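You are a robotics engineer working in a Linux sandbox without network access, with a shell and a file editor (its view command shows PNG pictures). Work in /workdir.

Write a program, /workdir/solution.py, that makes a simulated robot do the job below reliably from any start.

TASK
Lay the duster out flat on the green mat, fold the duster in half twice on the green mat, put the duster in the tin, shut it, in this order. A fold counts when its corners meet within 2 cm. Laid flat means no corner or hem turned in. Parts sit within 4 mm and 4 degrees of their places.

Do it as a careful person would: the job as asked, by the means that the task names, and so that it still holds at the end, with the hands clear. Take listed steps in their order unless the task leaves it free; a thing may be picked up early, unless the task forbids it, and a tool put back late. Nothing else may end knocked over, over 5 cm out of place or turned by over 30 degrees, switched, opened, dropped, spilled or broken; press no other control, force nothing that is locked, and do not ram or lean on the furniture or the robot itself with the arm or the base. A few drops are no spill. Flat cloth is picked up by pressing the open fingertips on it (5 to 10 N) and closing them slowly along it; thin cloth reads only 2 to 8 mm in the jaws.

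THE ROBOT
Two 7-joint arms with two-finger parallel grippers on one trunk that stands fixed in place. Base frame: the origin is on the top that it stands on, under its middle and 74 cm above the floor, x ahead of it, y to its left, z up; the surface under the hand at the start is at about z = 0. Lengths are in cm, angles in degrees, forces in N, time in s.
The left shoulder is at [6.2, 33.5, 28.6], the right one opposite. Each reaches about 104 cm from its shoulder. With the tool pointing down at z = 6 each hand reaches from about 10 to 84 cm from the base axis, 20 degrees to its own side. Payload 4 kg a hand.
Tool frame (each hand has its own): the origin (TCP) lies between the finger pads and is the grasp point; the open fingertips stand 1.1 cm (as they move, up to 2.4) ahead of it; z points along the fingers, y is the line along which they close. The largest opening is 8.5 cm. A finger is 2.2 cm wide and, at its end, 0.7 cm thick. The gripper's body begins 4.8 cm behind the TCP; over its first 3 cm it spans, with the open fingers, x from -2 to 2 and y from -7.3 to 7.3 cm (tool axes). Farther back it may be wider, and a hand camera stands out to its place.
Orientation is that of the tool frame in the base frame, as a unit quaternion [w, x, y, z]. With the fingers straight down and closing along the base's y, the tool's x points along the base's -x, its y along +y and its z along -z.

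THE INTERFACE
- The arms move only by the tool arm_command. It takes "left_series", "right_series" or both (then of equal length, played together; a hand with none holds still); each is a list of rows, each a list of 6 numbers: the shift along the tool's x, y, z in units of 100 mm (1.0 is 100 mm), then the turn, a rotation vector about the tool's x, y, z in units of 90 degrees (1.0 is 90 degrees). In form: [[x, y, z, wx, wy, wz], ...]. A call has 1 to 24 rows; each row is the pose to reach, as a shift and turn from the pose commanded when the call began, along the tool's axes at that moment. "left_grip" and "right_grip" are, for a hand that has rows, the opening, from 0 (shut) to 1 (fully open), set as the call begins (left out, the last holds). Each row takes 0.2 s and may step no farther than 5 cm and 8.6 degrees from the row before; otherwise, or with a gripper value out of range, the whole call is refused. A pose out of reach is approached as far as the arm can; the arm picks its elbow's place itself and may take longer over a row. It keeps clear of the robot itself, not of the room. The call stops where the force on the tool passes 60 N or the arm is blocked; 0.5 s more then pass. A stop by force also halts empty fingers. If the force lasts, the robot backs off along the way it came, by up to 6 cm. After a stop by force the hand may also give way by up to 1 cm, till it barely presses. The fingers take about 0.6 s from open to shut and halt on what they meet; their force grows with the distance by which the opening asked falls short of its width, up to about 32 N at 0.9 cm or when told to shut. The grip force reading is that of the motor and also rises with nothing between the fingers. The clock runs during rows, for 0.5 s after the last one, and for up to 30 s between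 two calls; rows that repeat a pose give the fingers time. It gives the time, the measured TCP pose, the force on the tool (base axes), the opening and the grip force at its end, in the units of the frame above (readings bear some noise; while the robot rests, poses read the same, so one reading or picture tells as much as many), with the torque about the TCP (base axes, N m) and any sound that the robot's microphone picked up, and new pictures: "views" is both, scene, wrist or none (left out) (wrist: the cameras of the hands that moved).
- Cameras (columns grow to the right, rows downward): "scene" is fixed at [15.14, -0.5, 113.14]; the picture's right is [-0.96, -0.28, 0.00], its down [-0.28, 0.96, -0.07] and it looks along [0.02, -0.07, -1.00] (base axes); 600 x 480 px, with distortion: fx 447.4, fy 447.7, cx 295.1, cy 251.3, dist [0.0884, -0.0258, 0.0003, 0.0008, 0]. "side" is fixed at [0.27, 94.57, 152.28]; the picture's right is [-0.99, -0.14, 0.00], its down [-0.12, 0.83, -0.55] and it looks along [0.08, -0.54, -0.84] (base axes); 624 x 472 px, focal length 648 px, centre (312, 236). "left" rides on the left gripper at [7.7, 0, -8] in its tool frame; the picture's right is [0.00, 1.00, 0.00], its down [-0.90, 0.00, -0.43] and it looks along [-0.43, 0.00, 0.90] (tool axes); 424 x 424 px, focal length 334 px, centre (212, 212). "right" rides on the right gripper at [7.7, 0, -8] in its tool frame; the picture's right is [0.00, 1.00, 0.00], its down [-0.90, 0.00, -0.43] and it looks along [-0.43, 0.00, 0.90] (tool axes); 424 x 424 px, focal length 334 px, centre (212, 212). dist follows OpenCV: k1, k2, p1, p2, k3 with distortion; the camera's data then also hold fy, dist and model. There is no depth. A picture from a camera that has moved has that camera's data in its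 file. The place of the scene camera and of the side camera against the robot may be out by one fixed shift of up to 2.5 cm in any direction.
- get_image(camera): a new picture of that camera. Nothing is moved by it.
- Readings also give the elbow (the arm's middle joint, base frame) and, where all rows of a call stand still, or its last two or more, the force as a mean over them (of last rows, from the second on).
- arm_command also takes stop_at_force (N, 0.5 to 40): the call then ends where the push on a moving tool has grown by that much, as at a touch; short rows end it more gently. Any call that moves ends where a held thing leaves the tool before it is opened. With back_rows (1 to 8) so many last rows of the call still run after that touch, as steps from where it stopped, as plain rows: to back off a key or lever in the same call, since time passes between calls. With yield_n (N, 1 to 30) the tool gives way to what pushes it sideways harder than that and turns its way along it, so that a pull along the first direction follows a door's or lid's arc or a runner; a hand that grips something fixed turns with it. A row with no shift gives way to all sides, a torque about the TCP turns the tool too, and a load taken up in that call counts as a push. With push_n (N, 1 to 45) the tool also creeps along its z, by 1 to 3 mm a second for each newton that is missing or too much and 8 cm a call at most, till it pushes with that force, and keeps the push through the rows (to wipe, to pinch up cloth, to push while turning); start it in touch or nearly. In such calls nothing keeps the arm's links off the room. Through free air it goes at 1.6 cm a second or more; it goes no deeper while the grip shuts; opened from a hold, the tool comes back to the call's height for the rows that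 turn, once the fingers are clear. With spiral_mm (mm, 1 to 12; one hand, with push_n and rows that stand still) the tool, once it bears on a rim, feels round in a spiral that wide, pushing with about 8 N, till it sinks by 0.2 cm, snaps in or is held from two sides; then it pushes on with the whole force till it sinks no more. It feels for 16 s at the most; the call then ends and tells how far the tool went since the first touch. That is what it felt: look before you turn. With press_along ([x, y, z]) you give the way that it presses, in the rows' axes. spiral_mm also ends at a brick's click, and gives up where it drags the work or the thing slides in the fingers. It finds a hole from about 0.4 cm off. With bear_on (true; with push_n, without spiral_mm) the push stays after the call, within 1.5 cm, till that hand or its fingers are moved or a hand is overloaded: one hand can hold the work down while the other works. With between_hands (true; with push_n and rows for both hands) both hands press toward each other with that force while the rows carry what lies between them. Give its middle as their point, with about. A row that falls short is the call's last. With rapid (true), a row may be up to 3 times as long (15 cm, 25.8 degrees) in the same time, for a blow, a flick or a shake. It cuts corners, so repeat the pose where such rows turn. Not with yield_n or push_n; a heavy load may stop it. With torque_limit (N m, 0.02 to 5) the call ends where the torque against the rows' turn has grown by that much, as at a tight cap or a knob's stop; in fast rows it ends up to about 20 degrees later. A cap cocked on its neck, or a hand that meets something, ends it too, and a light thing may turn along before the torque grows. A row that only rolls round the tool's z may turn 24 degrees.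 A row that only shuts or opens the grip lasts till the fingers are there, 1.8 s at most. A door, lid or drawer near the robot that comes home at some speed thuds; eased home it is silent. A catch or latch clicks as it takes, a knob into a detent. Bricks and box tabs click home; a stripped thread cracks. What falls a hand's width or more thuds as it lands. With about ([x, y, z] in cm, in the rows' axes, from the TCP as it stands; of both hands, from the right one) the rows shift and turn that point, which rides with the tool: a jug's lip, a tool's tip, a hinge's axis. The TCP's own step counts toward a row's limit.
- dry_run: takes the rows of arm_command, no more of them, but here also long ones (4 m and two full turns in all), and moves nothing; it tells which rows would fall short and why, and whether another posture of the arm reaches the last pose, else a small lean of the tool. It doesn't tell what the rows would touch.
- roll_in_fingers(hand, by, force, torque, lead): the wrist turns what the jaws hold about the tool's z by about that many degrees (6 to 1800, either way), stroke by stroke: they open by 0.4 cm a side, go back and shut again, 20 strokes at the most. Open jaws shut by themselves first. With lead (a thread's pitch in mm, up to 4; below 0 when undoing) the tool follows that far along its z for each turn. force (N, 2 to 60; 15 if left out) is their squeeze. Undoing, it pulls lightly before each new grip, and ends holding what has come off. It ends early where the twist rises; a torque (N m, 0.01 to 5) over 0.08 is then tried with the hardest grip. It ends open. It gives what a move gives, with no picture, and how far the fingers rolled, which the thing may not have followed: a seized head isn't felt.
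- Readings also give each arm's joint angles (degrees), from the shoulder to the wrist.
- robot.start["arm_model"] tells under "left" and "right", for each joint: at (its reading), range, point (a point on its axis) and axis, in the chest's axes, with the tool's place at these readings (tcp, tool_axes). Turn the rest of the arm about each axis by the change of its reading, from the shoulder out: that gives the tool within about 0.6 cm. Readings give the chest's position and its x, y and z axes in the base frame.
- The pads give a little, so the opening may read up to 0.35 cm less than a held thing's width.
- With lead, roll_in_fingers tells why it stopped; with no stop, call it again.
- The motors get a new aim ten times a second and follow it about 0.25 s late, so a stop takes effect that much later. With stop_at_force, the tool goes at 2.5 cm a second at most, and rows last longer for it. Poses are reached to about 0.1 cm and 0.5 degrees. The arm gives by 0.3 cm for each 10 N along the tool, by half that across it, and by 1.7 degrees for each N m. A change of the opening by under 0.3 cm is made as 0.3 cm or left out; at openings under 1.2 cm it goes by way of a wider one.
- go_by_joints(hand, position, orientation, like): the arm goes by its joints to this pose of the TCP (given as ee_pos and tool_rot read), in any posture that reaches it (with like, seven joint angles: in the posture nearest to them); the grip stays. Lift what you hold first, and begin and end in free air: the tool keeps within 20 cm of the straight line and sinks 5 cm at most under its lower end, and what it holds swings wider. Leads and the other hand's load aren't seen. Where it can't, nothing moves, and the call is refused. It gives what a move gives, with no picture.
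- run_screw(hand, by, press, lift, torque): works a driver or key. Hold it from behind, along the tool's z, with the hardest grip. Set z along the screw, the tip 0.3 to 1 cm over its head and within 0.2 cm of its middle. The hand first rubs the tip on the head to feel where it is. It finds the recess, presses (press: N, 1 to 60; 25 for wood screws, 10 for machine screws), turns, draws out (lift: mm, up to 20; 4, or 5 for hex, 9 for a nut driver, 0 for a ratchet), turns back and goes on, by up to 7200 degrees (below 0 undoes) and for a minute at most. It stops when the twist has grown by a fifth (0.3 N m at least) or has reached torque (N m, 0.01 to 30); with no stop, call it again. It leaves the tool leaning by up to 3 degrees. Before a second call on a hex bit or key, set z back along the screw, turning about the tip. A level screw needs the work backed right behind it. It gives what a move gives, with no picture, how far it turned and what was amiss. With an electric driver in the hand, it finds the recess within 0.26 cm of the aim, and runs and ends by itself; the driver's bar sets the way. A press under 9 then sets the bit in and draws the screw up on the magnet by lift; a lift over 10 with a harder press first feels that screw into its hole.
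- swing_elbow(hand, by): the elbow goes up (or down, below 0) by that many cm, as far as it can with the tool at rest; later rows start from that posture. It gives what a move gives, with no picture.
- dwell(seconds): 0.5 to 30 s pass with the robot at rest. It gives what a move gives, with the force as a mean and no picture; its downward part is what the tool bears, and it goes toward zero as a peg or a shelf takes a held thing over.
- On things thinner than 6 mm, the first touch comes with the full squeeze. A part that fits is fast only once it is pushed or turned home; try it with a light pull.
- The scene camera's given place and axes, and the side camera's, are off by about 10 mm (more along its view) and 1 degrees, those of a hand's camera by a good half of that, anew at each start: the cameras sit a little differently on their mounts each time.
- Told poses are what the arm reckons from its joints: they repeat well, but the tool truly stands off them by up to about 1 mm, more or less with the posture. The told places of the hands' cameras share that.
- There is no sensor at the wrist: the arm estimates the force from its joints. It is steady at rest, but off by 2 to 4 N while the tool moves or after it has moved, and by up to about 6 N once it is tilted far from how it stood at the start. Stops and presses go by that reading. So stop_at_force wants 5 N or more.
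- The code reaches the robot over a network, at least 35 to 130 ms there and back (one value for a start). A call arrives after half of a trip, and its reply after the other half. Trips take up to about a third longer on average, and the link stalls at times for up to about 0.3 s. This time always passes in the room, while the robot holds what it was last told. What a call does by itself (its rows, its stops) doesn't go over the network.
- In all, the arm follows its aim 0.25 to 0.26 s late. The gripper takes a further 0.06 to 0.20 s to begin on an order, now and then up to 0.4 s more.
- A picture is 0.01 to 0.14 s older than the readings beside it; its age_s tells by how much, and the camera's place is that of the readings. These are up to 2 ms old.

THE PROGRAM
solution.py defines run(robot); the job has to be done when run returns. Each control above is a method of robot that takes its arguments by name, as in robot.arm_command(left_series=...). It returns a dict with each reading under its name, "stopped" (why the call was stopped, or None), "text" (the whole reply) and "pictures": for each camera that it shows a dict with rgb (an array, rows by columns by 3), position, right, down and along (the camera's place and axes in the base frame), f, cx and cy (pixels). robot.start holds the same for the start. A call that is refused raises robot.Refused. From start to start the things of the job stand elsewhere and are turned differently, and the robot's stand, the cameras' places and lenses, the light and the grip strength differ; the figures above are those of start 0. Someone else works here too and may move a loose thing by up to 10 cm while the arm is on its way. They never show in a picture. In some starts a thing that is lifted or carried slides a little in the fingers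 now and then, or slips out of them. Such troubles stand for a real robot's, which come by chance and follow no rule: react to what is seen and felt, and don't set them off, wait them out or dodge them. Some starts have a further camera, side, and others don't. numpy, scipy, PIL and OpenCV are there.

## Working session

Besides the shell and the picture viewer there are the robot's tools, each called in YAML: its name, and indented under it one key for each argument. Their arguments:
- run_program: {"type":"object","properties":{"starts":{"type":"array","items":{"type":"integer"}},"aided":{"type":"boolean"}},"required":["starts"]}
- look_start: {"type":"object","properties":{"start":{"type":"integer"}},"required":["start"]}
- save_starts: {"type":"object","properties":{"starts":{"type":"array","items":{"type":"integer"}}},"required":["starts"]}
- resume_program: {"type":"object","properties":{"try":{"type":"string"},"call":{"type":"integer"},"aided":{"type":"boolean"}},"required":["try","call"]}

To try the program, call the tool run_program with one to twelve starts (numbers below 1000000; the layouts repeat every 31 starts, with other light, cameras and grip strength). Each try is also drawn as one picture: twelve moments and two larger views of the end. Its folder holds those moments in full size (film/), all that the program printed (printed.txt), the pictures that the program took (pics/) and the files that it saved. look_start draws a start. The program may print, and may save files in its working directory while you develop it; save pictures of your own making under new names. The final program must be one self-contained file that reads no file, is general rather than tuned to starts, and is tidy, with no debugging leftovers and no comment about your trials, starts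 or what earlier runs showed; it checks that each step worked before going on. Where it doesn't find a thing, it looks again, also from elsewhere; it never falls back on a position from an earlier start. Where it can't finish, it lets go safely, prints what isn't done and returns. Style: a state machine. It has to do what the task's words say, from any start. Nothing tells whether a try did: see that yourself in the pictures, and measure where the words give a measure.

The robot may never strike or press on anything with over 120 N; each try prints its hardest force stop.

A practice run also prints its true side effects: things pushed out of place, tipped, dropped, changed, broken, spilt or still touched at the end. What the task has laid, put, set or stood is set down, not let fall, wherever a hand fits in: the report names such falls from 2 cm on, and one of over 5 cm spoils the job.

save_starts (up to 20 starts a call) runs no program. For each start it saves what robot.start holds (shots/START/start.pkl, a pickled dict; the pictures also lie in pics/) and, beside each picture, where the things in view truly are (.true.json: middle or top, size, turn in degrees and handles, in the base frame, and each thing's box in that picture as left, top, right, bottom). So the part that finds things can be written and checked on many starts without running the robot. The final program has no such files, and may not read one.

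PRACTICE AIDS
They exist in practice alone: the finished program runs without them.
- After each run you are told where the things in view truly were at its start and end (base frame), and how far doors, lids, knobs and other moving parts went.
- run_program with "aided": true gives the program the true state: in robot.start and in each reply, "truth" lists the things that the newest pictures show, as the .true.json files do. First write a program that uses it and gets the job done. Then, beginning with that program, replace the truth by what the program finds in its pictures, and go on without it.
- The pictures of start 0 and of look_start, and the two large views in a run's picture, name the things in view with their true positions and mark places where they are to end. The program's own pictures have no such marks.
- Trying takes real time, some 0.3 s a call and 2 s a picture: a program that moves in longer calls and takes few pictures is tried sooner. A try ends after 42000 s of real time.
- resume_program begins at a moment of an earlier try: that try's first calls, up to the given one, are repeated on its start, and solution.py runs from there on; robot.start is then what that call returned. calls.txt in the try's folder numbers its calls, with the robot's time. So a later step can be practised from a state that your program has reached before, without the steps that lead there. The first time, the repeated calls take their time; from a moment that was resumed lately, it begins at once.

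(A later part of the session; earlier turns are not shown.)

```bash
cd /workdir && ls && cat mk.sh && cat dev/e12.py && wc -l dev/*.py
```

```text
__pycache__
cal1.pkl
cal31.pkl
cal35.pkl
cal4.pkl
cal8.pkl
common.py
dev
dev_016
ld.py
lg.py
m.png
m0.png
m1.png
m2.png
mk.sh
mon.py
o.py
off.py
pics
runs
shots
show.py
show2.py
solution.py
start0
t1.py
t2.py
t3.py
t4.py
t5.py
t6.py
t7.py
t8.py
v.py
w.py
cat dev/core.py dev/sight.py dev/cloth.py dev/arms.py dev/eyes.py dev/work.py dev/flat.py dev/fold.py dev/spy.py dev/x1.py dev/x2.py dev/$1.py > solution.py; python3 -m py_compile solution.py
def edge_at(H,hand,p,inward,opening):
    o=Outline([H.hover(hand,p,opening)],p[:2],9); r=o.rim[o.open]-p[:2]; u=r@unit(inward); v=r@unit(inward+90); k=(abs(v)<1.5)&(abs(u)<4)
    H.arms.robot.note('edge',u[k].mean(),u[k].std()); return p[:2]+u[k].mean()*unit(inward)
def edge_pinch(H,hand,spot,inward,yaw,thick,reach=2.4,push=5):
    a=H.arms; opening=reach+0.7; lean=np.degrees(thick/(opening+.7))
    p=unwound(hand,pose(spot,.3+thick/2,yaw,lean,inward+180)); p[:2]=edge_at(H,hand,p,inward,opening)+(reach-opening/2)*unit(inward)
    a.move({hand:[p+4*UP,p+UP]},step=2.5,views='wrist'); push+=np.clip(a.force(hand)[2],-1,4); a.touch({hand:p}); a.press(hand,push,2)
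    for nxt in (2.2,1.3,0):
        w=a.where(hand); w[:2]+=(opening-max(nxt,2*thick))/2*unit(inward); opening=nxt
        a.play({hand:np.array([w,w])},grip={hand:nxt},push_n=float(push),press_along=(-a.tcp(hand)[1][2]).tolist(),views='wrist')
    a.move({hand:a.where(hand)+0.6*UP},grip={hand:0},views='wrist')
def grab(F,a,along,apart):
    here={h:a.where(h) for h in HANDS}; F.span=dist(here['left'][:2],here['right'][:2]); F.middle=(here['left'][:2]+here['right'][:2])/2
    F.along=nearest(heading(here['left'][:2]-here['right'][:2]),along); F.yaws={h:here[h][3]-F.along for h in HANDS}; F.apart=apart
def run(robot):
    robot,a,e,sc,H=setup(robot); S=Spreader(H); F=Folder(H); var=runno()-23; R='right'; L='left'
    try:
        if sc.mat is None: sc.mat=Rect((15,17),0,(36.6,37.6),.2)
        if var==0:
            edge_pinch(H,R,(19.5,20),0,90,.2); w=a.where(R); a.move({R:w+6*UP},views='both'); a.move({R:w}); a.hold([R],3,grip=dict(right=3)); a.move({R:w+9*UP},views='wrist')
            edge_pinch(H,R,(27,-1),90,180,.2); w=a.where(R); a.move({R:w+6*UP},views='both');  a.move({R:w+np.r_[0,6,12,0,0,0]},views='both')
        if var==1:
            edge_pinch(H,R,(33.6,2),180,-90,.2); edge_pinch(H,L,(33.4,23),180,90,.2); grab(F,a,90,0)
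            F.go([(F.middle,15,F.along,0)],views='both'); F.go([(np.array([42,13]),15,90,0)])
            F.go([(np.array([24.6-s,13]),z,90,l) for s,z,l in ((-13.5,11.3,-5),(-7,5.5,-8),(0,1.0,-10))],views='both')
            a.hold(HANDS,4,grip=dict(left=2.5,right=2.5),views='both'); a.glide({h:a.where(h)+[-1,0,9,0,0,0] for h in HANDS},fixed_end=False,views='both')
            robot.note('MARK laid'); sc.duster=np.array([29,13]); a.travel(L,unwound(L,pose((48,30),20,0))); o=sc.find_duster(R); sq=o.fit((14.2,28)); d=unit(nearest(sq.yaw,0,180)); robot.note(sq.centre,sq.yaw)
            F.opening,F.push=4.0,7.0
            F.take_line(o,dict(right=sq.centre-5.9*d,left=sq.centre+5.7*d),0)
            F.go([(F.middle,1.5,F.along,0)],grip=dict(left=0,right=0),views='wrist'); F.go([(F.middle,15,F.along,0)],views='both'); F.go([(np.array([24,23]),15,0,10)])
            F.go([(np.array([24,5-s]),z,0,l) for s,z,l in ((-14,11.5,15),(-7,5.5,20),(0,1.3,25))],views='both')
            a.hold(HANDS,4,grip=dict(left=2.5,right=2.5)); a.glide({h:a.where(h)+[0,-4,9,0,0,0] for h in HANDS},fixed_end=False,views='both')
            a.travel(L,unwound(L,pose((48,30),20,0))); sc.duster=np.array([24,10]); o=sc.find_duster(R); robot.note('MARK folded')
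            c=corners(robot)
            if np.linalg.norm(c[:,None,:2]-c[:,:2],axis=-1).max()>4: return
            sq=o.fit((14.2,14.2)); out=nearest(sq.yaw,-90,90); tin=sc.tin; fw=nearest(tin.yaw,out,90)
            edge_pinch(H,R,sq.centre+7*unit(out),out+180,out+90,.4,2.6); p=a.where(R)
            H.carry({R:[p+np.r_[-4*unit(out),8,0,0,0],p+np.r_[-8*unit(out),18,0,0,0]]},views='both')
            y=p[3]+fw-out; a.boxes=list(ROOM); P=lambda s,z,l:pose(tin.centre+s*unit(fw),z,y,l,fw)
            H.carry({R:[P(-6,19,0)]},views='both'); a.hold([R],3)
            H.carry({R:[P(-6,13.5,0),P(-3.5,10.5,4),P(0.5,6.5,8),P(4.4,2.0,10)]},views='both')
            a.hold([R],4,grip=dict(right=2.8),views='wrist'); a.move({R:P(4.5,14,10)},views='both')
    except Trouble as t:
        robot.note('TROUBLE',t); print(t); robot.get_image(camera='scene')
  178 dev/arms.py
   84 dev/cloth.py
  188 dev/core.py
   28 dev/e1.py
   49 dev/e10.py
   33 dev/e11.py
   44 dev/e12.py
   15 dev/e2.py
   24 dev/e3.py
   15 dev/e4.py
   27 dev/e5.py
   18 dev/e6.py
   63 dev/e7.py
   32 dev/e8.py
   26 dev/e9.py
   51 dev/eyes.py
   78 dev/fake.py
   62 dev/flat.py
   43 dev/fold.py
  119 dev/lib0.py
  192 dev/sight.py
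   27 dev/spy.py
  153 dev/work.py
  110 dev/x0.py
   13 dev/x1.py
   34 dev/x2.py
 1706 total
```

resume_program:
  try: "017_start35"
  call: 121
  aided: true

```text
start 35: the program ran to its end; ended at 320 s after 24 calls; force stops 0; side effects: pc cloth is still touched; picture: runs/023_start35/film.png
truly, at the start (base frame, cm): duster middle [9.5, -15.5, 1.7], its own corners [[5.4, -13.0, 0.1], [11.1, -24.6, 0.6], [14.1, -25.8, 0.5], [13.3, -2.4, 0.1]], 39% lying open; green mat top [15.0, 17.0, 0.2], turned -90.0 degrees; tin top [41.3, -15.0, 0.4], turned -140.0 degrees; tin middle [41.3, -15.0, 2.5], turned -140.0 degrees; tin lid middle [27.8, -41.8, 1.8], turned -78.0 degrees
truly, at the end (base frame, cm): duster middle [25.7, 13.8, 4.3], its own corners [[17.9, 6.9, 11.5], [23.2, 3.7, 12.1], [19.5, 24.9, 0.3], [19.3, 23.5, 0.8]], 36% lying open; green mat top [15.0, 17.0, 0.2], turned -90.0 degrees; tin top [50.3, -25.9, 0.4], turned -140.0 degrees; tin middle [50.3, -25.9, 2.5], turned -140.0 degrees; tin lid middle [27.8, -41.8, 1.8], turned -78.0 degrees; red battery cover middle [17.5, 64.0, 2.4], turned -90.0 degrees; inner frame middle [17.5, 64.0, 2.4], turned -90.0 degrees; keypad phone leaflet middle [43.4, 64.0, 13.3], turned -90.0 degrees; new screen middle [24.0, 46.5, 1.3], turned -90.0 degrees; screen rest middle [23.5, 46.5, 0.6], turned -90.0 degrees; yellow scrap tray middle [8.0, 45.5, 1.3], turned -90.0 degrees
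```

resume_program:
  try: "017_start35"
  call: 121
  aided: true

```text
start 35: the program ran to its end; ended at 385 s after 52 calls; force stops 0; side effects: none; picture: runs/024_start35/film.png
truly, at the start (base frame, cm): duster middle [9.5, -15.5, 1.7], its own corners [[5.4, -13.0, 0.1], [11.1, -24.6, 0.6], [14.1, -25.8, 0.5], [13.3, -2.4, 0.1]], 39% lying open; green mat top [15.0, 17.0, 0.2], turned -90.0 degrees; tin top [41.3, -15.0, 0.4], turned -140.0 degrees; tin middle [41.3, -15.0, 2.5], turned -140.0 degrees; tin lid middle [27.8, -41.8, 1.8], turned -78.0 degrees
truly, at the end (base frame, cm): duster middle [21.4, 12.3, 1.1], its own corners [[17.0, 16.2, 0.3], [30.2, 17.1, 0.3], [30.3, 17.4, 0.4], [21.2, 22.1, 0.3]], 34% lying open; green mat top [15.0, 17.0, 0.2], turned -90.0 degrees; tin top [50.3, -25.9, 0.4], turned -140.0 degrees; tin middle [50.3, -25.9, 2.5], turned -140.0 degrees; tin lid middle [27.8, -41.8, 1.8], turned -78.0 degrees; new screen middle [24.0, 46.5, 1.3], turned -90.0 degrees; screen rest middle [23.5, 46.5, 0.6], turned -90.0 degrees; keypad phone leaflet middle [43.4, 64.0, 13.3], turned -90.0 degrees
```

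```bash
cd /workdir && cat dev/core.py dev/arms.py
```

```text
import numpy as np
import cv2
from itertools import permutations, product
from scipy.ndimage import gaussian_filter1d, maximum_filter1d
from scipy.optimize import least_squares, minimize
from scipy.spatial.transform import Rotation as Rot

# ---------------------------------------------------------------- geometry

HANDS = ("left", "right")
OTHER = {"left": "right", "right": "left"}
SHOULDER = {"left": np.array([6.0, 33.0, 28.6]), "right": np.array([6.0, -33.0, 28.6])}
UPPER_ARM, FOREARM, WRIST_TO_TCP = 42.1, 31.5, 31.0
TCP_TO_TIP = 2.3
FULL_OPENING = 8.5
SAFE_GAP = 2.5
UP = np.array([0, 0, 1.0, 0, 0, 0])

# Balls that enclose the hand: x, y, z in the tool frame, and radius.
HAND_BALLS = np.array([
    [0, 1.8, 0.6, 1.3], [0, -1.8, 0.6, 1.3], [0, 2.4, -2.2, 1.7], [0, -2.4, -2.2, 1.7],
    [0, 4.6, -6.3, 2.5], [0, -4.6, -6.3, 2.5], [0, 0, -6.3, 2.8], [0, 0, -11, 4.4], [-4.2, 0, -10.5, 2.6],
    [7.9, 0, -9.3, 2.2], [4.8, 2.6, -15, 2.7], [4.8, -2.6, -15, 2.7],
    [0, 0, -17.5, 4.3], [0, 0, -24, 4.3], [0, 0, -31, 5.5]])

# The robot's fixed parts as rods: one end, other end, radius.
FIXED_RODS = [((6, 33, 0), (6, 33, 16), 4.8), ((6, -33, 0), (6, -33, 16), 4.8),
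              ((6, 33, 16), (6, 33, 29), 6.2), ((6, -33, 16), (6, -33, 29), 6.2),
              ((0, 0, -1), (0, 0, 0), 5.6), ((0, 0, 0), (0, 0, 9), 3.2), ((6.6, -2.2, 12), (6.6, 2.2, 12), 1.5),
              ((6.6, 2.2, 12), (-10, 2.2, 12), 1.5), ((6.6, -2.2, 12), (-10, -2.2, 12), 1.5),
              ((0, 0, 12), (-16, 0, 74), 2.8)]


def unit(deg):
    return np.array([np.cos(np.radians(deg)), np.sin(np.radians(deg))])


def heading(v):
    return np.degrees(np.arctan2(v[1], v[0]))


def nearest(angle, to, period=360):
    return to + (angle - to + period / 2) % period - period / 2


def dist(a, b):
    return float(np.linalg.norm(np.asarray(a, float) - b))


def pose(xy, z, yaw, lean=0.0, toward=0.0):
    """Fingertip place, heading of the hand's camera side, and lean of the hand's body."""
    return np.r_[xy[0], xy[1], z, yaw, lean * unit(toward)]


def lean_matrix(p):
    return Rot.from_rotvec(np.c_[-p[:, 5], p[:, 4], np.zeros(len(p))], degrees=True).as_matrix()


def frames(poses):
    """TCP places and tool rotations of poses."""
    p = np.atleast_2d(poses)
    turn = Rot.from_euler("z", p[:, 3:4], degrees=True).as_matrix() * [1, -1, -1]
    rot = lean_matrix(p) @ turn
    return p[:, :3] - TCP_TO_TIP * rot[:, :, 2], rot


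def posture(hand, poses):
    """Elbow-up joint angles (degrees, signs of the left arm), elbows and wrists of poses."""
    tcp, rot = frames(poses)
    wrist = tcp - WRIST_TO_TCP * rot[:, :, 2]
    v = wrist - SHOULDER[hand]
    span = np.linalg.norm(v, axis=1)
    swing = np.arctan2(v[:, 1], v[:, 0])
    bend = np.arccos(np.clip((span**2 - UPPER_ARM**2 - FOREARM**2) / (2 * UPPER_ARM * FOREARM), -1, 1))
    lift = np.arccos(v[:, 2] / span) - np.arctan2(FOREARM * np.sin(bend), UPPER_ARM + FOREARM * np.cos(bend))
    upper = Rot.from_euler("ZY", np.c_[swing, lift]).as_matrix()[:, :, 2]
    m = Rot.from_euler("ZY", np.c_[swing, lift + bend]).as_matrix().transpose(0, 2, 1) @ (rot * [-1, -1, 1])
    angles = np.c_[-swing, lift, 0 * lift, bend, np.arctan2(m[:, 1, 2], m[:, 0, 2]),
                   np.arccos(np.clip(m[:, 2, 2], -1, 1)), np.arctan2(m[:, 2, 1], -m[:, 2, 0])]
    angles = np.degrees(angles)
    angles[:, 6] = nearest(angles[:, 6], -angles[:, 0] - np.atleast_2d(poses)[:, 3])
    return angles, SHOULDER[hand] + UPPER_ARM * upper, wrist


def unwound(hand, poses):
    """Poses with their yaw counted so that the last joint is within half a turn of its middle."""
    p = np.array(poses, float)
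    p[..., 3] += 360 * np.round(posture(hand, p)[0][:, 6] / 360).reshape(p.shape[:-1])
    return p


def joint_margin(hand, poses):
    """Degrees left to the nearest joint limit or awkward posture."""
    q = posture(hand, poses)[0]
    return np.min([143 - q[:, 3], q[:, 3] - 15, q[:, 5] - 8, 114 - q[:, 5],
                   170 - abs(q[:, 6]), 110 - abs(q[:, 4])], axis=0)


def arm_balls(hand, poses, elbow=None):
    """Centres (pose, ball, xyz) and radii of balls round the hand, forearm and upper arm."""
    tcp, rot = frames(poses)
    _, guess, wrist = posture(hand, poses)
    elbow = guess if elbow is None else np.atleast_2d(elbow)
    parts = [tcp[:, None] + np.einsum("nij,bj->nbi", rot, HAND_BALLS[:, :3]),
             np.stack([wrist + (elbow - wrist) * t for t in (0.25, 0.5, 0.75, 1)], 1),
             np.stack([elbow + (SHOULDER[hand] - elbow) * t for t in (0.2, 0.4, 0.6)], 1)]
    return np.concatenate(parts, 1), np.r_[HAND_BALLS[:, 3], 4.5, 4.5, 5.5, 6.5, 6.0, 5.5, 5.5]


def rod_distance(points, a, b):
    a, ab = np.asarray(a, float), np.subtract(b, a)
    t = np.clip((points - a) @ ab / (ab @ ab), 0, 1)
    return np.linalg.norm(points - a - t[..., None] * ab, axis=-1)


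def ball_gap(first, second):
    (a, ra), (b, rb) = first, second
    gaps = np.linalg.norm(a[:, :, None] - b[:, None], axis=-1) - ra[:, None] - rb
    return gaps.min(axis=(1, 2))


class Rect:
    """A rectangle that lies level, with the height of its top."""

    def __init__(self, centre, yaw, size, top=0.0):
        self.centre, self.yaw, self.top = np.array(centre[:2], float), float(yaw), top
        self.size = np.broadcast_to(np.asarray(size, float), 2)

    def axes(self):
        return np.array([unit(self.yaw), unit(self.yaw + 90)])

    def at(self, u, v):
        return self.centre + np.array([u, v]) @ self.axes()

    def corners(self):
        return np.array([self.at(*(self.size / 2 * s)) for s in ((1, 1), (-1, 1), (-1, -1), (1, -1))])

    def outside(self, xy):
        """Signed distance of points from the outline, below zero inside."""
        d = abs((np.asarray(xy)[..., :2] - self.centre) @ self.axes().T) - self.size / 2
        return np.linalg.norm(np.maximum(d, 0), axis=-1) + np.minimum(d.max(axis=-1), 0)

    def gap(self, points):
        return np.hypot(np.maximum(self.outside(points), 0), np.maximum(points[..., 2] - self.top, 0))


def clearance(hand, poses, boxes=()):
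    """Smallest gap of the arm to the table, the robot's fixed parts, its own upper arm and boxes."""
    centres, radii = arm_balls(hand, poses)
    n = len(HAND_BALLS)
    gaps = [(centres[:, 2:, 2] - radii[2:]).min(1) + 1.0,
            ball_gap((centres[:, :n - 1], radii[:n - 1]), (centres[:, -3:], radii[-3:]))]
    gaps += [(rod_distance(centres[:, :-2], a, b) - r - radii[:-2]).min(1) for a, b, r in FIXED_RODS]
    gaps += [(box.gap(centres) - radii).min(1) for box in boxes]
    return np.min(gaps, axis=0)


def room_for(hand, poses, boxes, other=None):
    """Gap (cm) of poses to everything, the other arm's balls included; limits count as gaps."""
    gaps = [clearance(hand, poses, boxes), 1 + joint_margin(hand, poses) / 3,
            (56 - np.linalg.norm(np.atleast_2d(poses)[:, 4:], axis=1)) / 4]
    if other is not None:
        gaps.append(ball_gap(arm_balls(hand, poses), other))
    return np.min(gaps, axis=0)


SWERVES = np.array([(0, 0, 0, yaw, x, y) for yaw in range(-40, 41, 20) for x in range(-40, 41, 8)
                    for y in range(-40, 41, 8) if np.hypot(x, y) <= 42], float)
SWERVE_COST = ((SWERVES / [1, 1, 1, 40, 24, 24])**2).sum(1)
SWERVE_STEP = (SWERVES[:, None, 3:] - SWERVES[:, 3:]) / [20, 8, 8]
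SWERVE_STEP = np.where(abs(SWERVE_STEP).max(-1) > 1, np.inf, 0.4 * (SWERVE_STEP**2).sum(-1))


def swerve(hand, poses, boxes, other, fixed_end):
    """Leans and turns the hand along a fingertip path as little as keeps the arm clear."""
    cost, came_from = np.where(SWERVE_COST == 0, 0, np.inf), []
    for i in range(1, len(poses)):
        beside = other and (other[0][[min(i, len(other[0]) - 1)]], other[1])
        room = room_for(hand, poses[i] + SWERVES, boxes, beside)
        total = cost[:, None] + SWERVE_STEP
        came_from.append(total.argmin(0))
        cost = total.min(0) + SWERVE_COST + 3 * np.maximum(SAFE_GAP - room, 0)**2
    chosen = [SWERVE_COST.argmin() if fixed_end else cost.argmin()]
    for back in came_from[::-1]:
        chosen.append(back[chosen[-1]])
    offsets = SWERVES[chosen[::-1]]
    offsets[1:-1] = (offsets[:-2] + 2 * offsets[1:-1] + offsets[2:]) / 4
    return poses + offsets


# ---------------------------------------------------------------- arms

MIRROR = {"left": np.ones(7), "right": np.array([-1, 1, -1, 1, -1, 1, -1])}
SWING_HEIGHT = 16.0


class Trouble(Exception):
    """A step did not go as planned."""


class Arms:
    """Moves both hands through poses given in the base frame."""

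    def __init__(self, robot):
        self.robot, self.reading = robot, robot.start
        self.boxes = []

    def tcp(self, hand):
        w, x, y, z = self.reading[hand + "_tool_rot"]
        return np.array(self.reading[hand + "_ee_pos"], float), Rot.from_quat([x, y, z, w]).as_matrix()

    def width(self, hand):
        return self.reading[hand + "_grip_width"]

    def force(self, hand):
        return np.array(self.reading[hand + "_wrist_force"], float)

    def where(self, hand):
        """The hand's pose, with its yaw counted the way the last joint has turned."""
        place, rot = self.tcp(hand)
        p = pose(place + TCP_TO_TIP * rot[:, 2], place[2] + TCP_TO_TIP * rot[2, 2], 0,
                 np.degrees(np.arccos(np.clip(-rot[2, 2], -1, 1))), heading(-rot[:, 2]))
        p[3] = heading((lean_matrix(p[None])[0].T @ rot)[:, 0])
        q = posture(hand, p)[0][0]
        turned = self.reading[hand + "_joint angles"][6] * MIRROR[hand][6]
        p[3] += 360 * np.round((q[6] - turned) / 360)
        return p

    def balls(self, hand):
        return arm_balls(hand, self.where(hand), self.reading[hand + "_elbow"])

    def trace(self, routes, step=3.5, turn=7.5):
        """Evenly spaced poses from where the hands are through their waypoints."""
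        ways = {h: [self.where(h)] + list(np.atleast_2d(r)) for h, r in routes.items()}
        legs = max(map(len, ways.values()))
        ways = np.array([w + w[-1:] * (legs - len(w)) for w in ways.values()])
        rows = []
        for a, b in zip(ways.swapaxes(0, 1)[:-1], ways.swapaxes(0, 1)[1:]):
            spin = np.linalg.norm((b - a)[:, 3:], axis=1).max()
            shift = np.linalg.norm((b - a)[:, :3], axis=1).max() + TCP_TO_TIP * np.radians(spin) / 2
            n = int(np.ceil(max(shift / step, spin / turn, 1)))
            rows += [a + (b - a) * k / n for k in range(1, n + 1)]
        return dict(zip(routes, np.array(rows).swapaxes(0, 1)))

    def series(self, hand, poses):
        place, rot = self.tcp(hand)
        places, rots = frames(poses)
        turns = Rot.from_matrix(rot.T @ rots).as_rotvec(degrees=True)
        return np.c_[(places - place) @ rot / 10, turns / 90].tolist()

    def play(self, rows, grip=None, views="none", **options):
        """Runs rows of poses, in as many calls as they need; False if a call was stopped."""
        count = len(next(iter(rows.values())))
        for part in np.array_split(np.arange(count), -(-count // 24)):
            call = {h + "_series": self.series(h, r[part]) for h, r in rows.items()}
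            call.update({h + "_grip": opening / FULL_OPENING for h, opening in (grip or {}).items()})
            self.reading = self.robot.arm_command(views=views if part[-1] == count - 1 else "none", **call, **options)
            if self.reading["stopped"] or "out of reach" in self.reading["text"]:
                return False
        return True

    def move(self, routes, step=3.5, turn=7.5, **options):
        return self.play(self.trace(routes, step, turn), **options)

    def hold(self, hands, rows, **options):
        return self.play({h: np.tile(self.where(h), (rows, 1)) for h in hands}, **options)

    def margin(self, rows):
        """Smallest gap (cm) along rows of poses; near joint limits count as small gaps."""
        balls = {h: arm_balls(h, rows[h]) if h in rows else self.balls(h) for h in HANDS}
        gaps = [ball_gap(balls["left"], balls["right"])]
        for hand, poses in rows.items():
            gaps += [clearance(hand, poses, self.boxes), 1 + joint_margin(hand, poses) / 3]
        return np.min(gaps, axis=0)

    def steer(self, routes, fixed_end=True, step=2.5):
        """Poses along the routes, with the hands leaned and turned where they lack room."""
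        plain = {h: np.vstack([self.where(h), r]) for h, r in self.trace(routes, step, 7.5).items()}
        rows = dict(plain)
        for mind_other in (False, True):
            for hand in rows:
                other = arm_balls(OTHER[hand], rows[OTHER[hand]]) if OTHER[hand] in rows else self.balls(OTHER[hand])
                if OTHER[hand] in rows and not mind_other:
                    other = None
                if room_for(hand, rows[hand], self.boxes, other)[2:].min(initial=np.inf) < SAFE_GAP - 0.7:
                    rows[hand] = swerve(hand, plain[hand], self.boxes, other, fixed_end)
        return {h: r[1:] for h, r in rows.items()}

    def set_posture(self, hand, p):
        """Takes the arm to pose p with its elbow straight up."""
        place, rot = frames(p)
        angles = posture(hand, p)[0][0] * MIRROR[hand]
        x, y, z, w = Rot.from_matrix(rot[0]).as_quat()
        self.reading = self.robot.go_by_joints(hand=hand, position=place[0].tolist(),
                                               orientation=[float(w), float(x), float(y), float(z)],
                                               like=angles.tolist())

    def touch(self, targets):
        """Lowers the hands, one after the other, till they meet what lies under them."""
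        for hand, p in targets.items():
            self.move({hand: p - UP * 0.6}, step=0.5, stop_at_force=5)

    def press(self, hand, push, rows, **options):
        down = -self.tcp(hand)[1][2]
        self.hold([hand], rows, push_n=float(np.clip(push, 2, 14)), press_along=down.tolist(), **options)

    def pinch(self, hand, p, opening=3.6, push=7.5, views="none"):
        """Presses the open fingertips on cloth at pose p and closes them along it."""
        self.move({hand: p + UP * 1.0}, step=2.0, grip={hand: opening}, views=views)
        push += np.clip(self.force(hand)[2], -1, 4)
        self.touch({hand: p})
        self.press(hand, push, 3)
        self.press(hand, push, 6, grip={hand: 0}, views=views)
        return self.width(hand) > 0.1

    def glide(self, routes, fixed_end=True, step=3.5, **options):
        """Moves along routes with the hands leaned as they need; a way without room is refused."""
        rows = self.trace(self.steer(routes, fixed_end, step), 4.4, 7.9)
        if self.margin(rows)[2:].min(initial=np.inf) < -1.0:
            raise Trouble("there is no room for the arms")
        return self.play(rows, **options)

    def drifted(self, hand):
        """Whether the upper arm has rolled so far that the shoulder may run into its limits."""
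        lift, roll = self.reading[hand + "_joint angles"][1:3]
        return abs(roll) > np.clip(25 + 1.5 * lift, 25, 70)

    def swing(self, hand, goal, **options):
        """Takes an empty hand to a pose by the arm's joints, which sets the elbow straight again."""
        start = self.where(hand)
        if start[2] < SWING_HEIGHT - 1:
            self.glide({hand: start + UP * (SWING_HEIGHT - start[2])}, fixed_end=False)
        try:
            self.set_posture(hand, goal + UP * max(SWING_HEIGHT - goal[2], 0))
        except self.robot.Refused:
            return False
        return self.glide({hand: goal}, **options)

    def way(self, hand, goal, height=11.0):
        """Rows from a hand to a pose, over what stands on the table and round the robot."""
        start = self.where(hand)
        near = dist(start[:2], goal[:2]) < 7
        rise, drop = (p + UP * max(0 if near else height - p[2], 0) for p in (start, goal))
        middle, best = (rise + drop) / 2, None
        for x, y, z in ((0, 0, 0), (10, 0, 6), (20, 0, 8), (10, -12, 6), (10, 12, 6), (0, 0, 16)):
            route = [rise, middle + [x, y, z, 0, 0, 0], drop, goal]
            route = [b for a, b in zip([start] + route, route) if dist(a, b) > 0.01] or [goal]
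            rows = self.trace(self.steer({hand: route}, step=4.0), 4.4, 7.9)
            gaps = self.margin(rows)
            merit = gaps[1:].min(initial=SAFE_GAP) - min(gaps[0], gaps[-1], SAFE_GAP)
            if best is None or merit > best[0]:
                best = merit, rows if gaps[1:].min(initial=SAFE_GAP) > -1.0 else None
            if merit > -1.2:
                break
        return best[1]

    def travel(self, hand, goal, **options):
        """Takes an empty hand to a pose."""
        if self.drifted(hand) and self.swing(hand, goal, **options):
            return
        rows = self.way(hand, goal)
        arrived = rows is not None and self.play(rows, **options)
        if not arrived or (goal[2] < SWING_HEIGHT and self.drifted(hand)):
            arrived = self.swing(hand, goal, **options) or arrived
        if not arrived:
            raise Trouble(f"the {hand} hand does not get through")
```

```bash
cd /workdir && cat dev/sight.py dev/cloth.py dev/eyes.py
```

```text
# ---------------------------------------------------------------- pictures

CAMERA_PLACE = np.array([7.7, 0, -8.0])
CAMERA_AIM = np.array([-0.33, 0, 0.944])
TINT_LEVEL = {"yellow": 0.33, "green": 0.22, "blue": 0.25}
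FIXED_BALLS = (np.vstack([np.linspace(a, b, 2 + int(dist(a, b) / 2)) for a, b, _ in FIXED_RODS]),
               np.hstack([np.full(2 + int(dist(a, b) / 2), r) for a, b, r in FIXED_RODS]))


def white_gains(rgb):
    """Channel gains that make the greyish parts of a picture grey."""
    pixels = rgb.reshape(-1, 3).astype(float)
    top, low = pixels.max(1), pixels.min(1)
    greys = pixels[(top - low < 0.25 * top) & (top > 40) & (top < 245)]
    if len(greys) < 1000:
        return np.ones(3)
    return 1 / np.median(greys / greys.mean(1, keepdims=True), axis=0)


class Sight:
    """One picture: its camera, how yellow, green and blue it is, and where the robot hides the room."""

    def __init__(self, picture, gains, fix, balls, opening=None):
        self.told_place = np.array(picture["position"], float)
        self.told_axes = np.array([picture["right"], picture["down"], picture["along"]], float).T
        self.focal = np.array([picture["f"], picture.get("fy", picture["f"])], float)
        self.middle = np.array([picture["cx"], picture["cy"]], float)
        self.lens = picture.get("dist", (0,) * 5)
        self.correct(fix)
        r, g, b = cv2.GaussianBlur((picture["rgb"] * gains).astype(np.float32), (0, 0), 0.7).transpose(2, 0, 1)
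        top = np.max([r, g, b], axis=0) + 10
        self.tint = {"yellow": np.minimum(r - b, 1.3 * (g - b)) / top, "green": np.minimum(g - r, 2 * (g - b)) / top,
                     "blue": np.minimum(b - r, 1.6 * (b - g)) / top}
        self.clear = np.pad(np.ones(np.array(r.shape) - 6, np.uint8), 3)
        for centre, radius in zip(*balls):
            depth = (centre - self.place) @ self.axes[:, 2]
            if depth > max(radius, 0.5 * dist(centre, self.place)):
                size = radius * self.focal[0] * dist(centre, self.place) / depth**2
                cv2.circle(self.clear, self.pixels(centre).round().astype(int).tolist(), int(size), 0, -1)
        if opening is not None:
            rows, columns = np.indices(r.shape) - self.middle[::-1, None, None]
            self.clear[(rows > 25 + 3 * opening) & (abs(columns) > 13 * opening - 18) | (rows > 180)] = 0

    def correct(self, fix):
        """Shifts (cm) and turns (degrees) the camera in its own axes."""
        self.place = self.told_place + self.told_axes @ fix[:3]
        self.axes = self.told_axes @ Rot.from_rotvec(fix[3:], degrees=True).as_matrix()

    def pixels(self, points):
        p = (points - self.place) @ self.axes
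        x, y = np.clip(np.moveaxis(p[..., :2] / np.maximum(p[..., 2:], 1e-3), -1, 0), -1.5, 1.5)
        k1, k2, p1, p2, k3 = self.lens
        r = np.minimum(x * x + y * y, 1.2)
        gain = 1 + k1 * r + k2 * r**2 + k3 * r**3
        bent = [x * gain + 2 * p1 * x * y + p2 * (r + 2 * x * x), y * gain + p1 * (r + 2 * y * y) + 2 * p2 * x * y]
        return np.stack(bent, -1) * self.focal + self.middle

    def ground(self, pixels, z):
        """Where the rays of a hand camera's pixels meet the level z."""
        rays = np.c_[(pixels - self.middle) / self.focal, np.ones(len(pixels))] @ self.axes.T
        return self.place[:2] + rays[:, :2] * ((z - self.place[2]) / np.minimum(rays[:, 2:], -1e-3))

    def sample(self, points, colour):
        """Whether each point of a grid has the colour, and whether it can be seen."""
        at = self.pixels(points).astype(np.float32)
        clear = self.clear.copy()
        if colour == "yellow":
            clear[cv2.dilate(np.uint8(self.tint["blue"] > TINT_LEVEL["blue"]), None, iterations=2) > 0] = 0
        return (cv2.remap(self.tint[colour], at, None, cv2.INTER_LINEAR) > TINT_LEVEL[colour],
                cv2.remap(clear, at, None, cv2.INTER_NEAREST) > 0)

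    def outline(self, colour):
        """Pixels on the outer edges of a colour's large patches, where nothing lies over them."""
        fine = np.uint8(cv2.resize(self.tint[colour], None, fx=3, fy=3) > TINT_LEVEL[colour])
        fine = cv2.morphologyEx(fine, cv2.MORPH_CLOSE, cv2.getStructuringElement(cv2.MORPH_ELLIPSE, (25, 25)))
        patches = cv2.findContours(fine, cv2.RETR_EXTERNAL, cv2.CHAIN_APPROX_NONE)[0]
        points = np.vstack([np.zeros((0, 2))] + [p[::8, 0] for p in patches if len(p) > 300]) / 3 - 1 / 3
        plain = self.clear.copy()
        for other in {"yellow", "blue"} - {colour}:
            plain[self.tint[other] > TINT_LEVEL[other]] = 0
        columns, rows = points.round().astype(int).T
        return points[cv2.erode(plain, None, iterations=4)[rows, columns] > 0]


class Chart:
    """A view of one colour from straight above, merged from sights."""

    def __init__(self, sights, colour, centre, reach, cell, z=0.3):
        self.cell, self.origin = cell, np.asarray(centre[:2], float) - reach
        steps = np.arange(0, 2 * reach, cell)
        self.xy = np.stack(np.meshgrid(steps, steps), -1) + self.origin
        points = np.dstack([self.xy, np.full(self.xy.shape[:2], z)])
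        coloured, visible = np.array([s.sample(points, colour) for s in sights]).swapaxes(0, 1)
        self.seen = visible.any(0)
        self.seen[[0, -1]] = self.seen[:, [0, -1]] = False
        self.mask = self.seen & (coloured | ~visible).all(0)

    def places(self, cells):
        return self.origin + np.asarray(cells) * self.cell

    def read(self, grid, xy):
        cells = np.clip(np.round((np.asarray(xy) - self.origin) / self.cell).astype(int), 0, len(grid) - 1)
        return grid[cells[..., 1], cells[..., 0]]

    def disc(self, radius):
        n = int(round(radius / self.cell))
        return np.uint8(np.hypot(*np.mgrid[-n:n + 1, -n:n + 1]) <= n + 0.3)

    def keep_largest(self, gap):
        """Drops all but the largest patch, with its narrow gaps and its holes filled."""
        closed = cv2.morphologyEx(np.uint8(self.mask), cv2.MORPH_CLOSE, self.disc(gap))
        patches = cv2.findContours(closed, cv2.RETR_EXTERNAL, cv2.CHAIN_APPROX_NONE)[0]
        self.rim, filled = np.zeros((0, 2)), np.zeros_like(closed)
        if patches:
            rim = max(patches, key=cv2.contourArea)
            self.rim = self.places(rim[:, 0])
            cv2.drawContours(filled, [rim], 0, 1, -1)
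        self.mask = filled > 0
        self.area = self.mask.sum() * self.cell**2
        return self

    def open_rim(self, clear_by=0.6):
        """The outline of the largest patch, where nothing hides what lies beside it."""
        return self.rim[self.read(cv2.erode(np.uint8(self.seen | self.mask), self.disc(clear_by)), self.rim) > 0]


def bounding(points, top=0.0):
    centre, size, yaw = cv2.minAreaRect(np.float32(points))
    return Rect(centre, yaw, size, top)


def calibrate(sights, mat):
    """The mat, and each hand camera's small offset on its mount, from the mat's edges in several sights."""
    edges = [(hand, s, s.outline("green")) for hand, s in sights]
    edges = [(hand, s, e[abs(mat.outside(s.ground(e, mat.top))) < 2.5]) for hand, s, e in edges]

    def unpack(v):
        return Rect(v[:2], v[2], v[3:5], mat.top), {"left": v[5:11], "right": v[11:]}

    def misfit(v):
        rect, fixes = unpack(v)
        parts = [v[5:] / 12]
        for hand, s, e in edges:
            s.correct(fixes[hand])
            parts.append(rect.outside(s.ground(e, rect.top)) / 3)
        return np.hstack(parts)

    v = np.r_[mat.centre, mat.yaw, mat.size, np.zeros(12)]
    for scale in (0.2, 0.03):
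        v = least_squares(misfit, v, loss="cauchy", f_scale=scale, max_nfev=40).x
    return unpack(v)


def find_squares(sights, side):
    """Blue squares on the table, best first, each with whether it has a knob in its middle."""
    chart = Chart(sights, "blue", (28, -12), 50, 0.5, z=2.0)
    votes = np.where(chart.seen, np.where(chart.mask, 1.0, -1.0), 0).astype(np.float32)
    offsets = np.stack(np.meshgrid(*[np.arange(-32, 33) * chart.cell] * 2), -1)
    yaws, scores = np.arange(0, 90, 6), []
    for yaw in yaws:
        outside = Rect((0, 0), yaw, side).outside(offsets)
        kernel = (outside < 0) - 0.5 * ((outside > 1) & (outside < 3.5))
        scores.append(cv2.filter2D(votes, -1, kernel / (outside < 0).sum(), borderType=cv2.BORDER_CONSTANT))
    scores, found = np.array(scores), []
    while len(found) < 2 and scores.max() > 0.75:
        k, row, column = np.unravel_index(scores.argmax(), scores.shape)
        square = Rect(chart.xy[row, column], yaws[k], side)
        scores[:, square.outside(chart.xy) < 0.35 * side] = 0
        middle = np.linalg.norm(chart.xy - square.centre, axis=-1) < 4
        found.append((square, (middle & chart.seen & ~chart.mask).sum() * chart.cell**2 > 2))
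    return found


def fit_box(sights, guess, top):
    """Fits the outline of a blue box to the sights; gives it with the share of its outline that fits."""
    levels = np.linspace(0, top, 5)
    rays = np.hstack([[s.ground(e, z) for z in levels] for s in sights for e in [s.outline("blue")]])
    rays = rays[:, abs(guess.outside(rays).min(0)) < 2.5]
    if rays.shape[1] < 30:
        return guess, 0.0

    def misfit(v):
        return np.r_[Rect(v[:2], v[2], v[3]).outside(rays).min(0), v[3] - guess.size[0]]

    v = np.r_[guess.centre, guess.yaw, guess.size[0]]
    for scale in (0.6, 0.08):
        v = least_squares(misfit, v, loss="cauchy", f_scale=scale, max_nfev=40).x
    box = Rect(v[:2], v[2], v[3], top)
    fitting = rays[-1, abs(misfit(v)[:-1]) < 0.2] - box.centre
    return box, len(np.unique(np.degrees(np.arctan2(fitting[:, 1], fitting[:, 0])) // 15)) / 24


# ---------------------------------------------------------------- the duster's outline

SIDE = 28.0
RIM_STEP = 0.1


class Tip:
    """A point of the outline that juts out; quality tells how much it looks like a plain corner."""

    def __init__(self, place, inward, quality, index=0):
        self.place, self.inward, self.quality, self.index = place, inward, quality, index


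def line_through(points):
    """Middle of points and their direction, from the first to the last."""
    middle = points.mean(0)
    along = np.linalg.svd(points - middle, full_matrices=False)[2][0]
    return middle, along * np.sign(along @ (points[-1] - points[0]))


def cross(a, b):
    return a[..., 0] * b[..., 1] - a[..., 1] * b[..., 0]


class Outline(Chart):
    """The duster as seen from above: its rim, anticlockwise in even steps, and its tips."""

    def __init__(self, sights, centre, reach, z=0.3):
        super().__init__(sights, "yellow", centre, reach, RIM_STEP, z)
        self.keep_largest(RIM_STEP)
        self.tips, self.open = [], np.zeros(len(self.rim), bool)
        if self.area > 4:
            rim = gaussian_filter1d(self.rim[::-1], 1.5, axis=0, mode="wrap")
            walked = np.r_[0, np.linalg.norm(np.diff(rim, axis=0), axis=1).cumsum()]
            self.rim = np.c_[tuple(np.interp(np.arange(0, walked[-1], RIM_STEP), walked, c) for c in rim.T)]
            self.open = self.read(cv2.erode(np.uint8(self.seen | self.mask), self.disc(0.4)), self.rim) > 0
            self.centre = self.xy[self.mask].mean(0)
            self.find_tips()

    def stretch(self, first, last):
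        return np.arange(first, last) % len(self.rim)

    def find_tips(self):
        before, after = self.rim - np.roll(self.rim, 12, 0), np.roll(self.rim, -12, 0) - self.rim
        turn = np.degrees(np.arctan2(cross(before, after), (before * after).sum(1)))
        for i in np.flatnonzero((turn > 32) & (turn == maximum_filter1d(turn, 25, mode="wrap"))):
            if not self.open[self.stretch(i - 20, i + 20)].all():
                continue
            (a, to_tip), (b, away) = (line_through(self.rim[self.stretch(i + k, i + k + 17)]) for k in (-21, 5))
            angle = 180 - np.degrees(np.arctan2(cross(to_tip, away), to_tip @ away))
            apex = a + to_tip * cross(b - a, away) / max(cross(to_tip, away), 0.2)
            blunt = np.linalg.norm(self.rim[self.stretch(i - 5, i + 6)] - apex, axis=1).min()
            quality = np.exp(-((angle - 88) / 26)**2 - (max(blunt - 0.2, 0) / 0.3)**2)
            self.tips.append(Tip(apex if blunt < 0.4 else self.rim[i], heading(away - to_tip), quality, i))

    def fit(self, size):
        """The rectangle of a size whose sides follow most of the outline without cutting through it."""
        rim, half = self.rim[self.open][::3], np.asarray(size) / 2
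        tries = []
        for yaw in range(0, 180, 2):
            axes = np.array([unit(yaw), unit(yaw + 90)])
            along = self.rim @ axes.T
            tries += [Rect(np.array(c) @ axes, yaw, size) for c in product(*zip(along.min(0) + half, along.max(0) - half))]
        gaps = np.array([rect.outside(rim) for rect in tries])
        best = tries[(np.exp(-(gaps / 0.5)**2) - 2 * (gaps > 0.8)).sum(1).argmax()]
        v = least_squares(lambda v: Rect(v[:2], v[2], size).outside(rim), np.r_[best.centre, best.yaw],
                          loss="cauchy", f_scale=0.3, max_nfev=20).x
        return Rect(v[:2], v[2], size)

    def tip_near(self, place, within):
        """The most corner-like tip near a place, if there is one."""
        return max((t for t in self.tips if dist(t.place, place) < within), key=lambda t: t.quality, default=None)

    def differs(self, earlier):
        """Whether this outline, as far as it is seen, is not where an earlier one was."""
        rims = [self.rim[self.open][::5], earlier.rim[earlier.open][::5]]
        rims[1] = rims[1][self.read(cv2.erode(np.uint8(self.seen), self.disc(1.0)), rims[1]) > 0]
        rims[0] = rims[0][earlier.read(cv2.erode(np.uint8(earlier.seen), self.disc(1.0)), rims[0]) > 0]
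        if not len(self.rim):
            return True
        gaps = np.hstack([np.linalg.norm(a[:, None] - b[::3], axis=-1).min(1) for a, b in zip(rims, (earlier.rim, self.rim))])
        return len(gaps) > 0 and np.mean(gaps > 0.9) > 0.35


# ---------------------------------------------------------------- looking

class Eyes:
    """Takes pictures, from wherever a thing can be seen best."""

    def __init__(self, robot, arms):
        self.robot, self.arms = robot, arms
        self.gains = {name: white_gains(p["rgb"]) for name, p in robot.start["pictures"].items()}
        self.fixes = {name: np.zeros(6) for name in self.gains}

    def hiding(self, but=None):
        """Balls round the robot's parts, except for one hand."""
        parts = [FIXED_BALLS]
        for hand in HANDS:
            centres, radii = self.arms.balls(hand)
            first = len(HAND_BALLS) if hand == but else 0
            parts.append((centres[0, first:], radii[first:]))
        return np.vstack([c for c, _ in parts]), np.hstack([r for _, r in parts])

    def snap(self, camera, close=False):
        if camera in HANDS:
            self.arms.hold([camera], 1, views="wrist")
            picture, opening = self.arms.reading["pictures"][camera], self.arms.width(camera)
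        else:
            picture, opening = self.robot.get_image(camera=camera)["pictures"][camera], None
        return Sight(picture, self.gains[camera], self.fixes[camera], ((), ()) if close else self.hiding(camera), opening)

    def viewpoint(self, hand, xy, height, reach, yaw=None):
        """The pose from which a hand's camera best sees a round place on the table."""
        poses = np.array([pose((0, 0), 0, y, lean, y) for y in range(0, 360, 15) for lean in (-32, -20, -8, 4, 16)])
        tcp, rot = frames(poses)
        eye, aim = tcp + rot @ CAMERA_PLACE, rot @ CAMERA_AIM
        wanted = np.r_[xy[:2], 0] + aim * height / aim[:, 2:]
        poses[:, :3] = wanted - eye
        poses = unwound(hand, poses)
        ring = np.array([np.r_[xy[:2] + reach * unit(a), 0] for a in range(0, 360, 30)])
        other = self.arms.balls(OTHER[hand])
        centres, radii = np.vstack([FIXED_BALLS[0], other[0][0]]), np.r_[FIXED_BALLS[1], other[1]]
        hidden = [np.mean([(rod_distance(centres, e, p) < radii).any() for p in ring]) for e in wanted]
        here = self.arms.where(hand)
        turn = abs(poses[:, 3] - here[3]) / 150 if yaw is None else abs(nearest(poses[:, 3], yaw) - yaw) / 30
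        cost = (2 * np.maximum(SAFE_GAP + 1 - room_for(hand, poses, self.arms.boxes, other), 0) + turn
                + 3 * np.array(hidden) + np.degrees(np.arccos(-aim[:, 2])) / 20
                + np.maximum(abs(posture(hand, poses)[0][:, 6]) - 130, 0) / 10)
        return poses[cost.argmin()]

    def look(self, hand, xy, height, reach=10.0, yaw=None):
        self.arms.travel(hand, self.viewpoint(hand, xy, height, reach, yaw), grip={hand: FULL_OPENING})
        return self.snap(hand)
```

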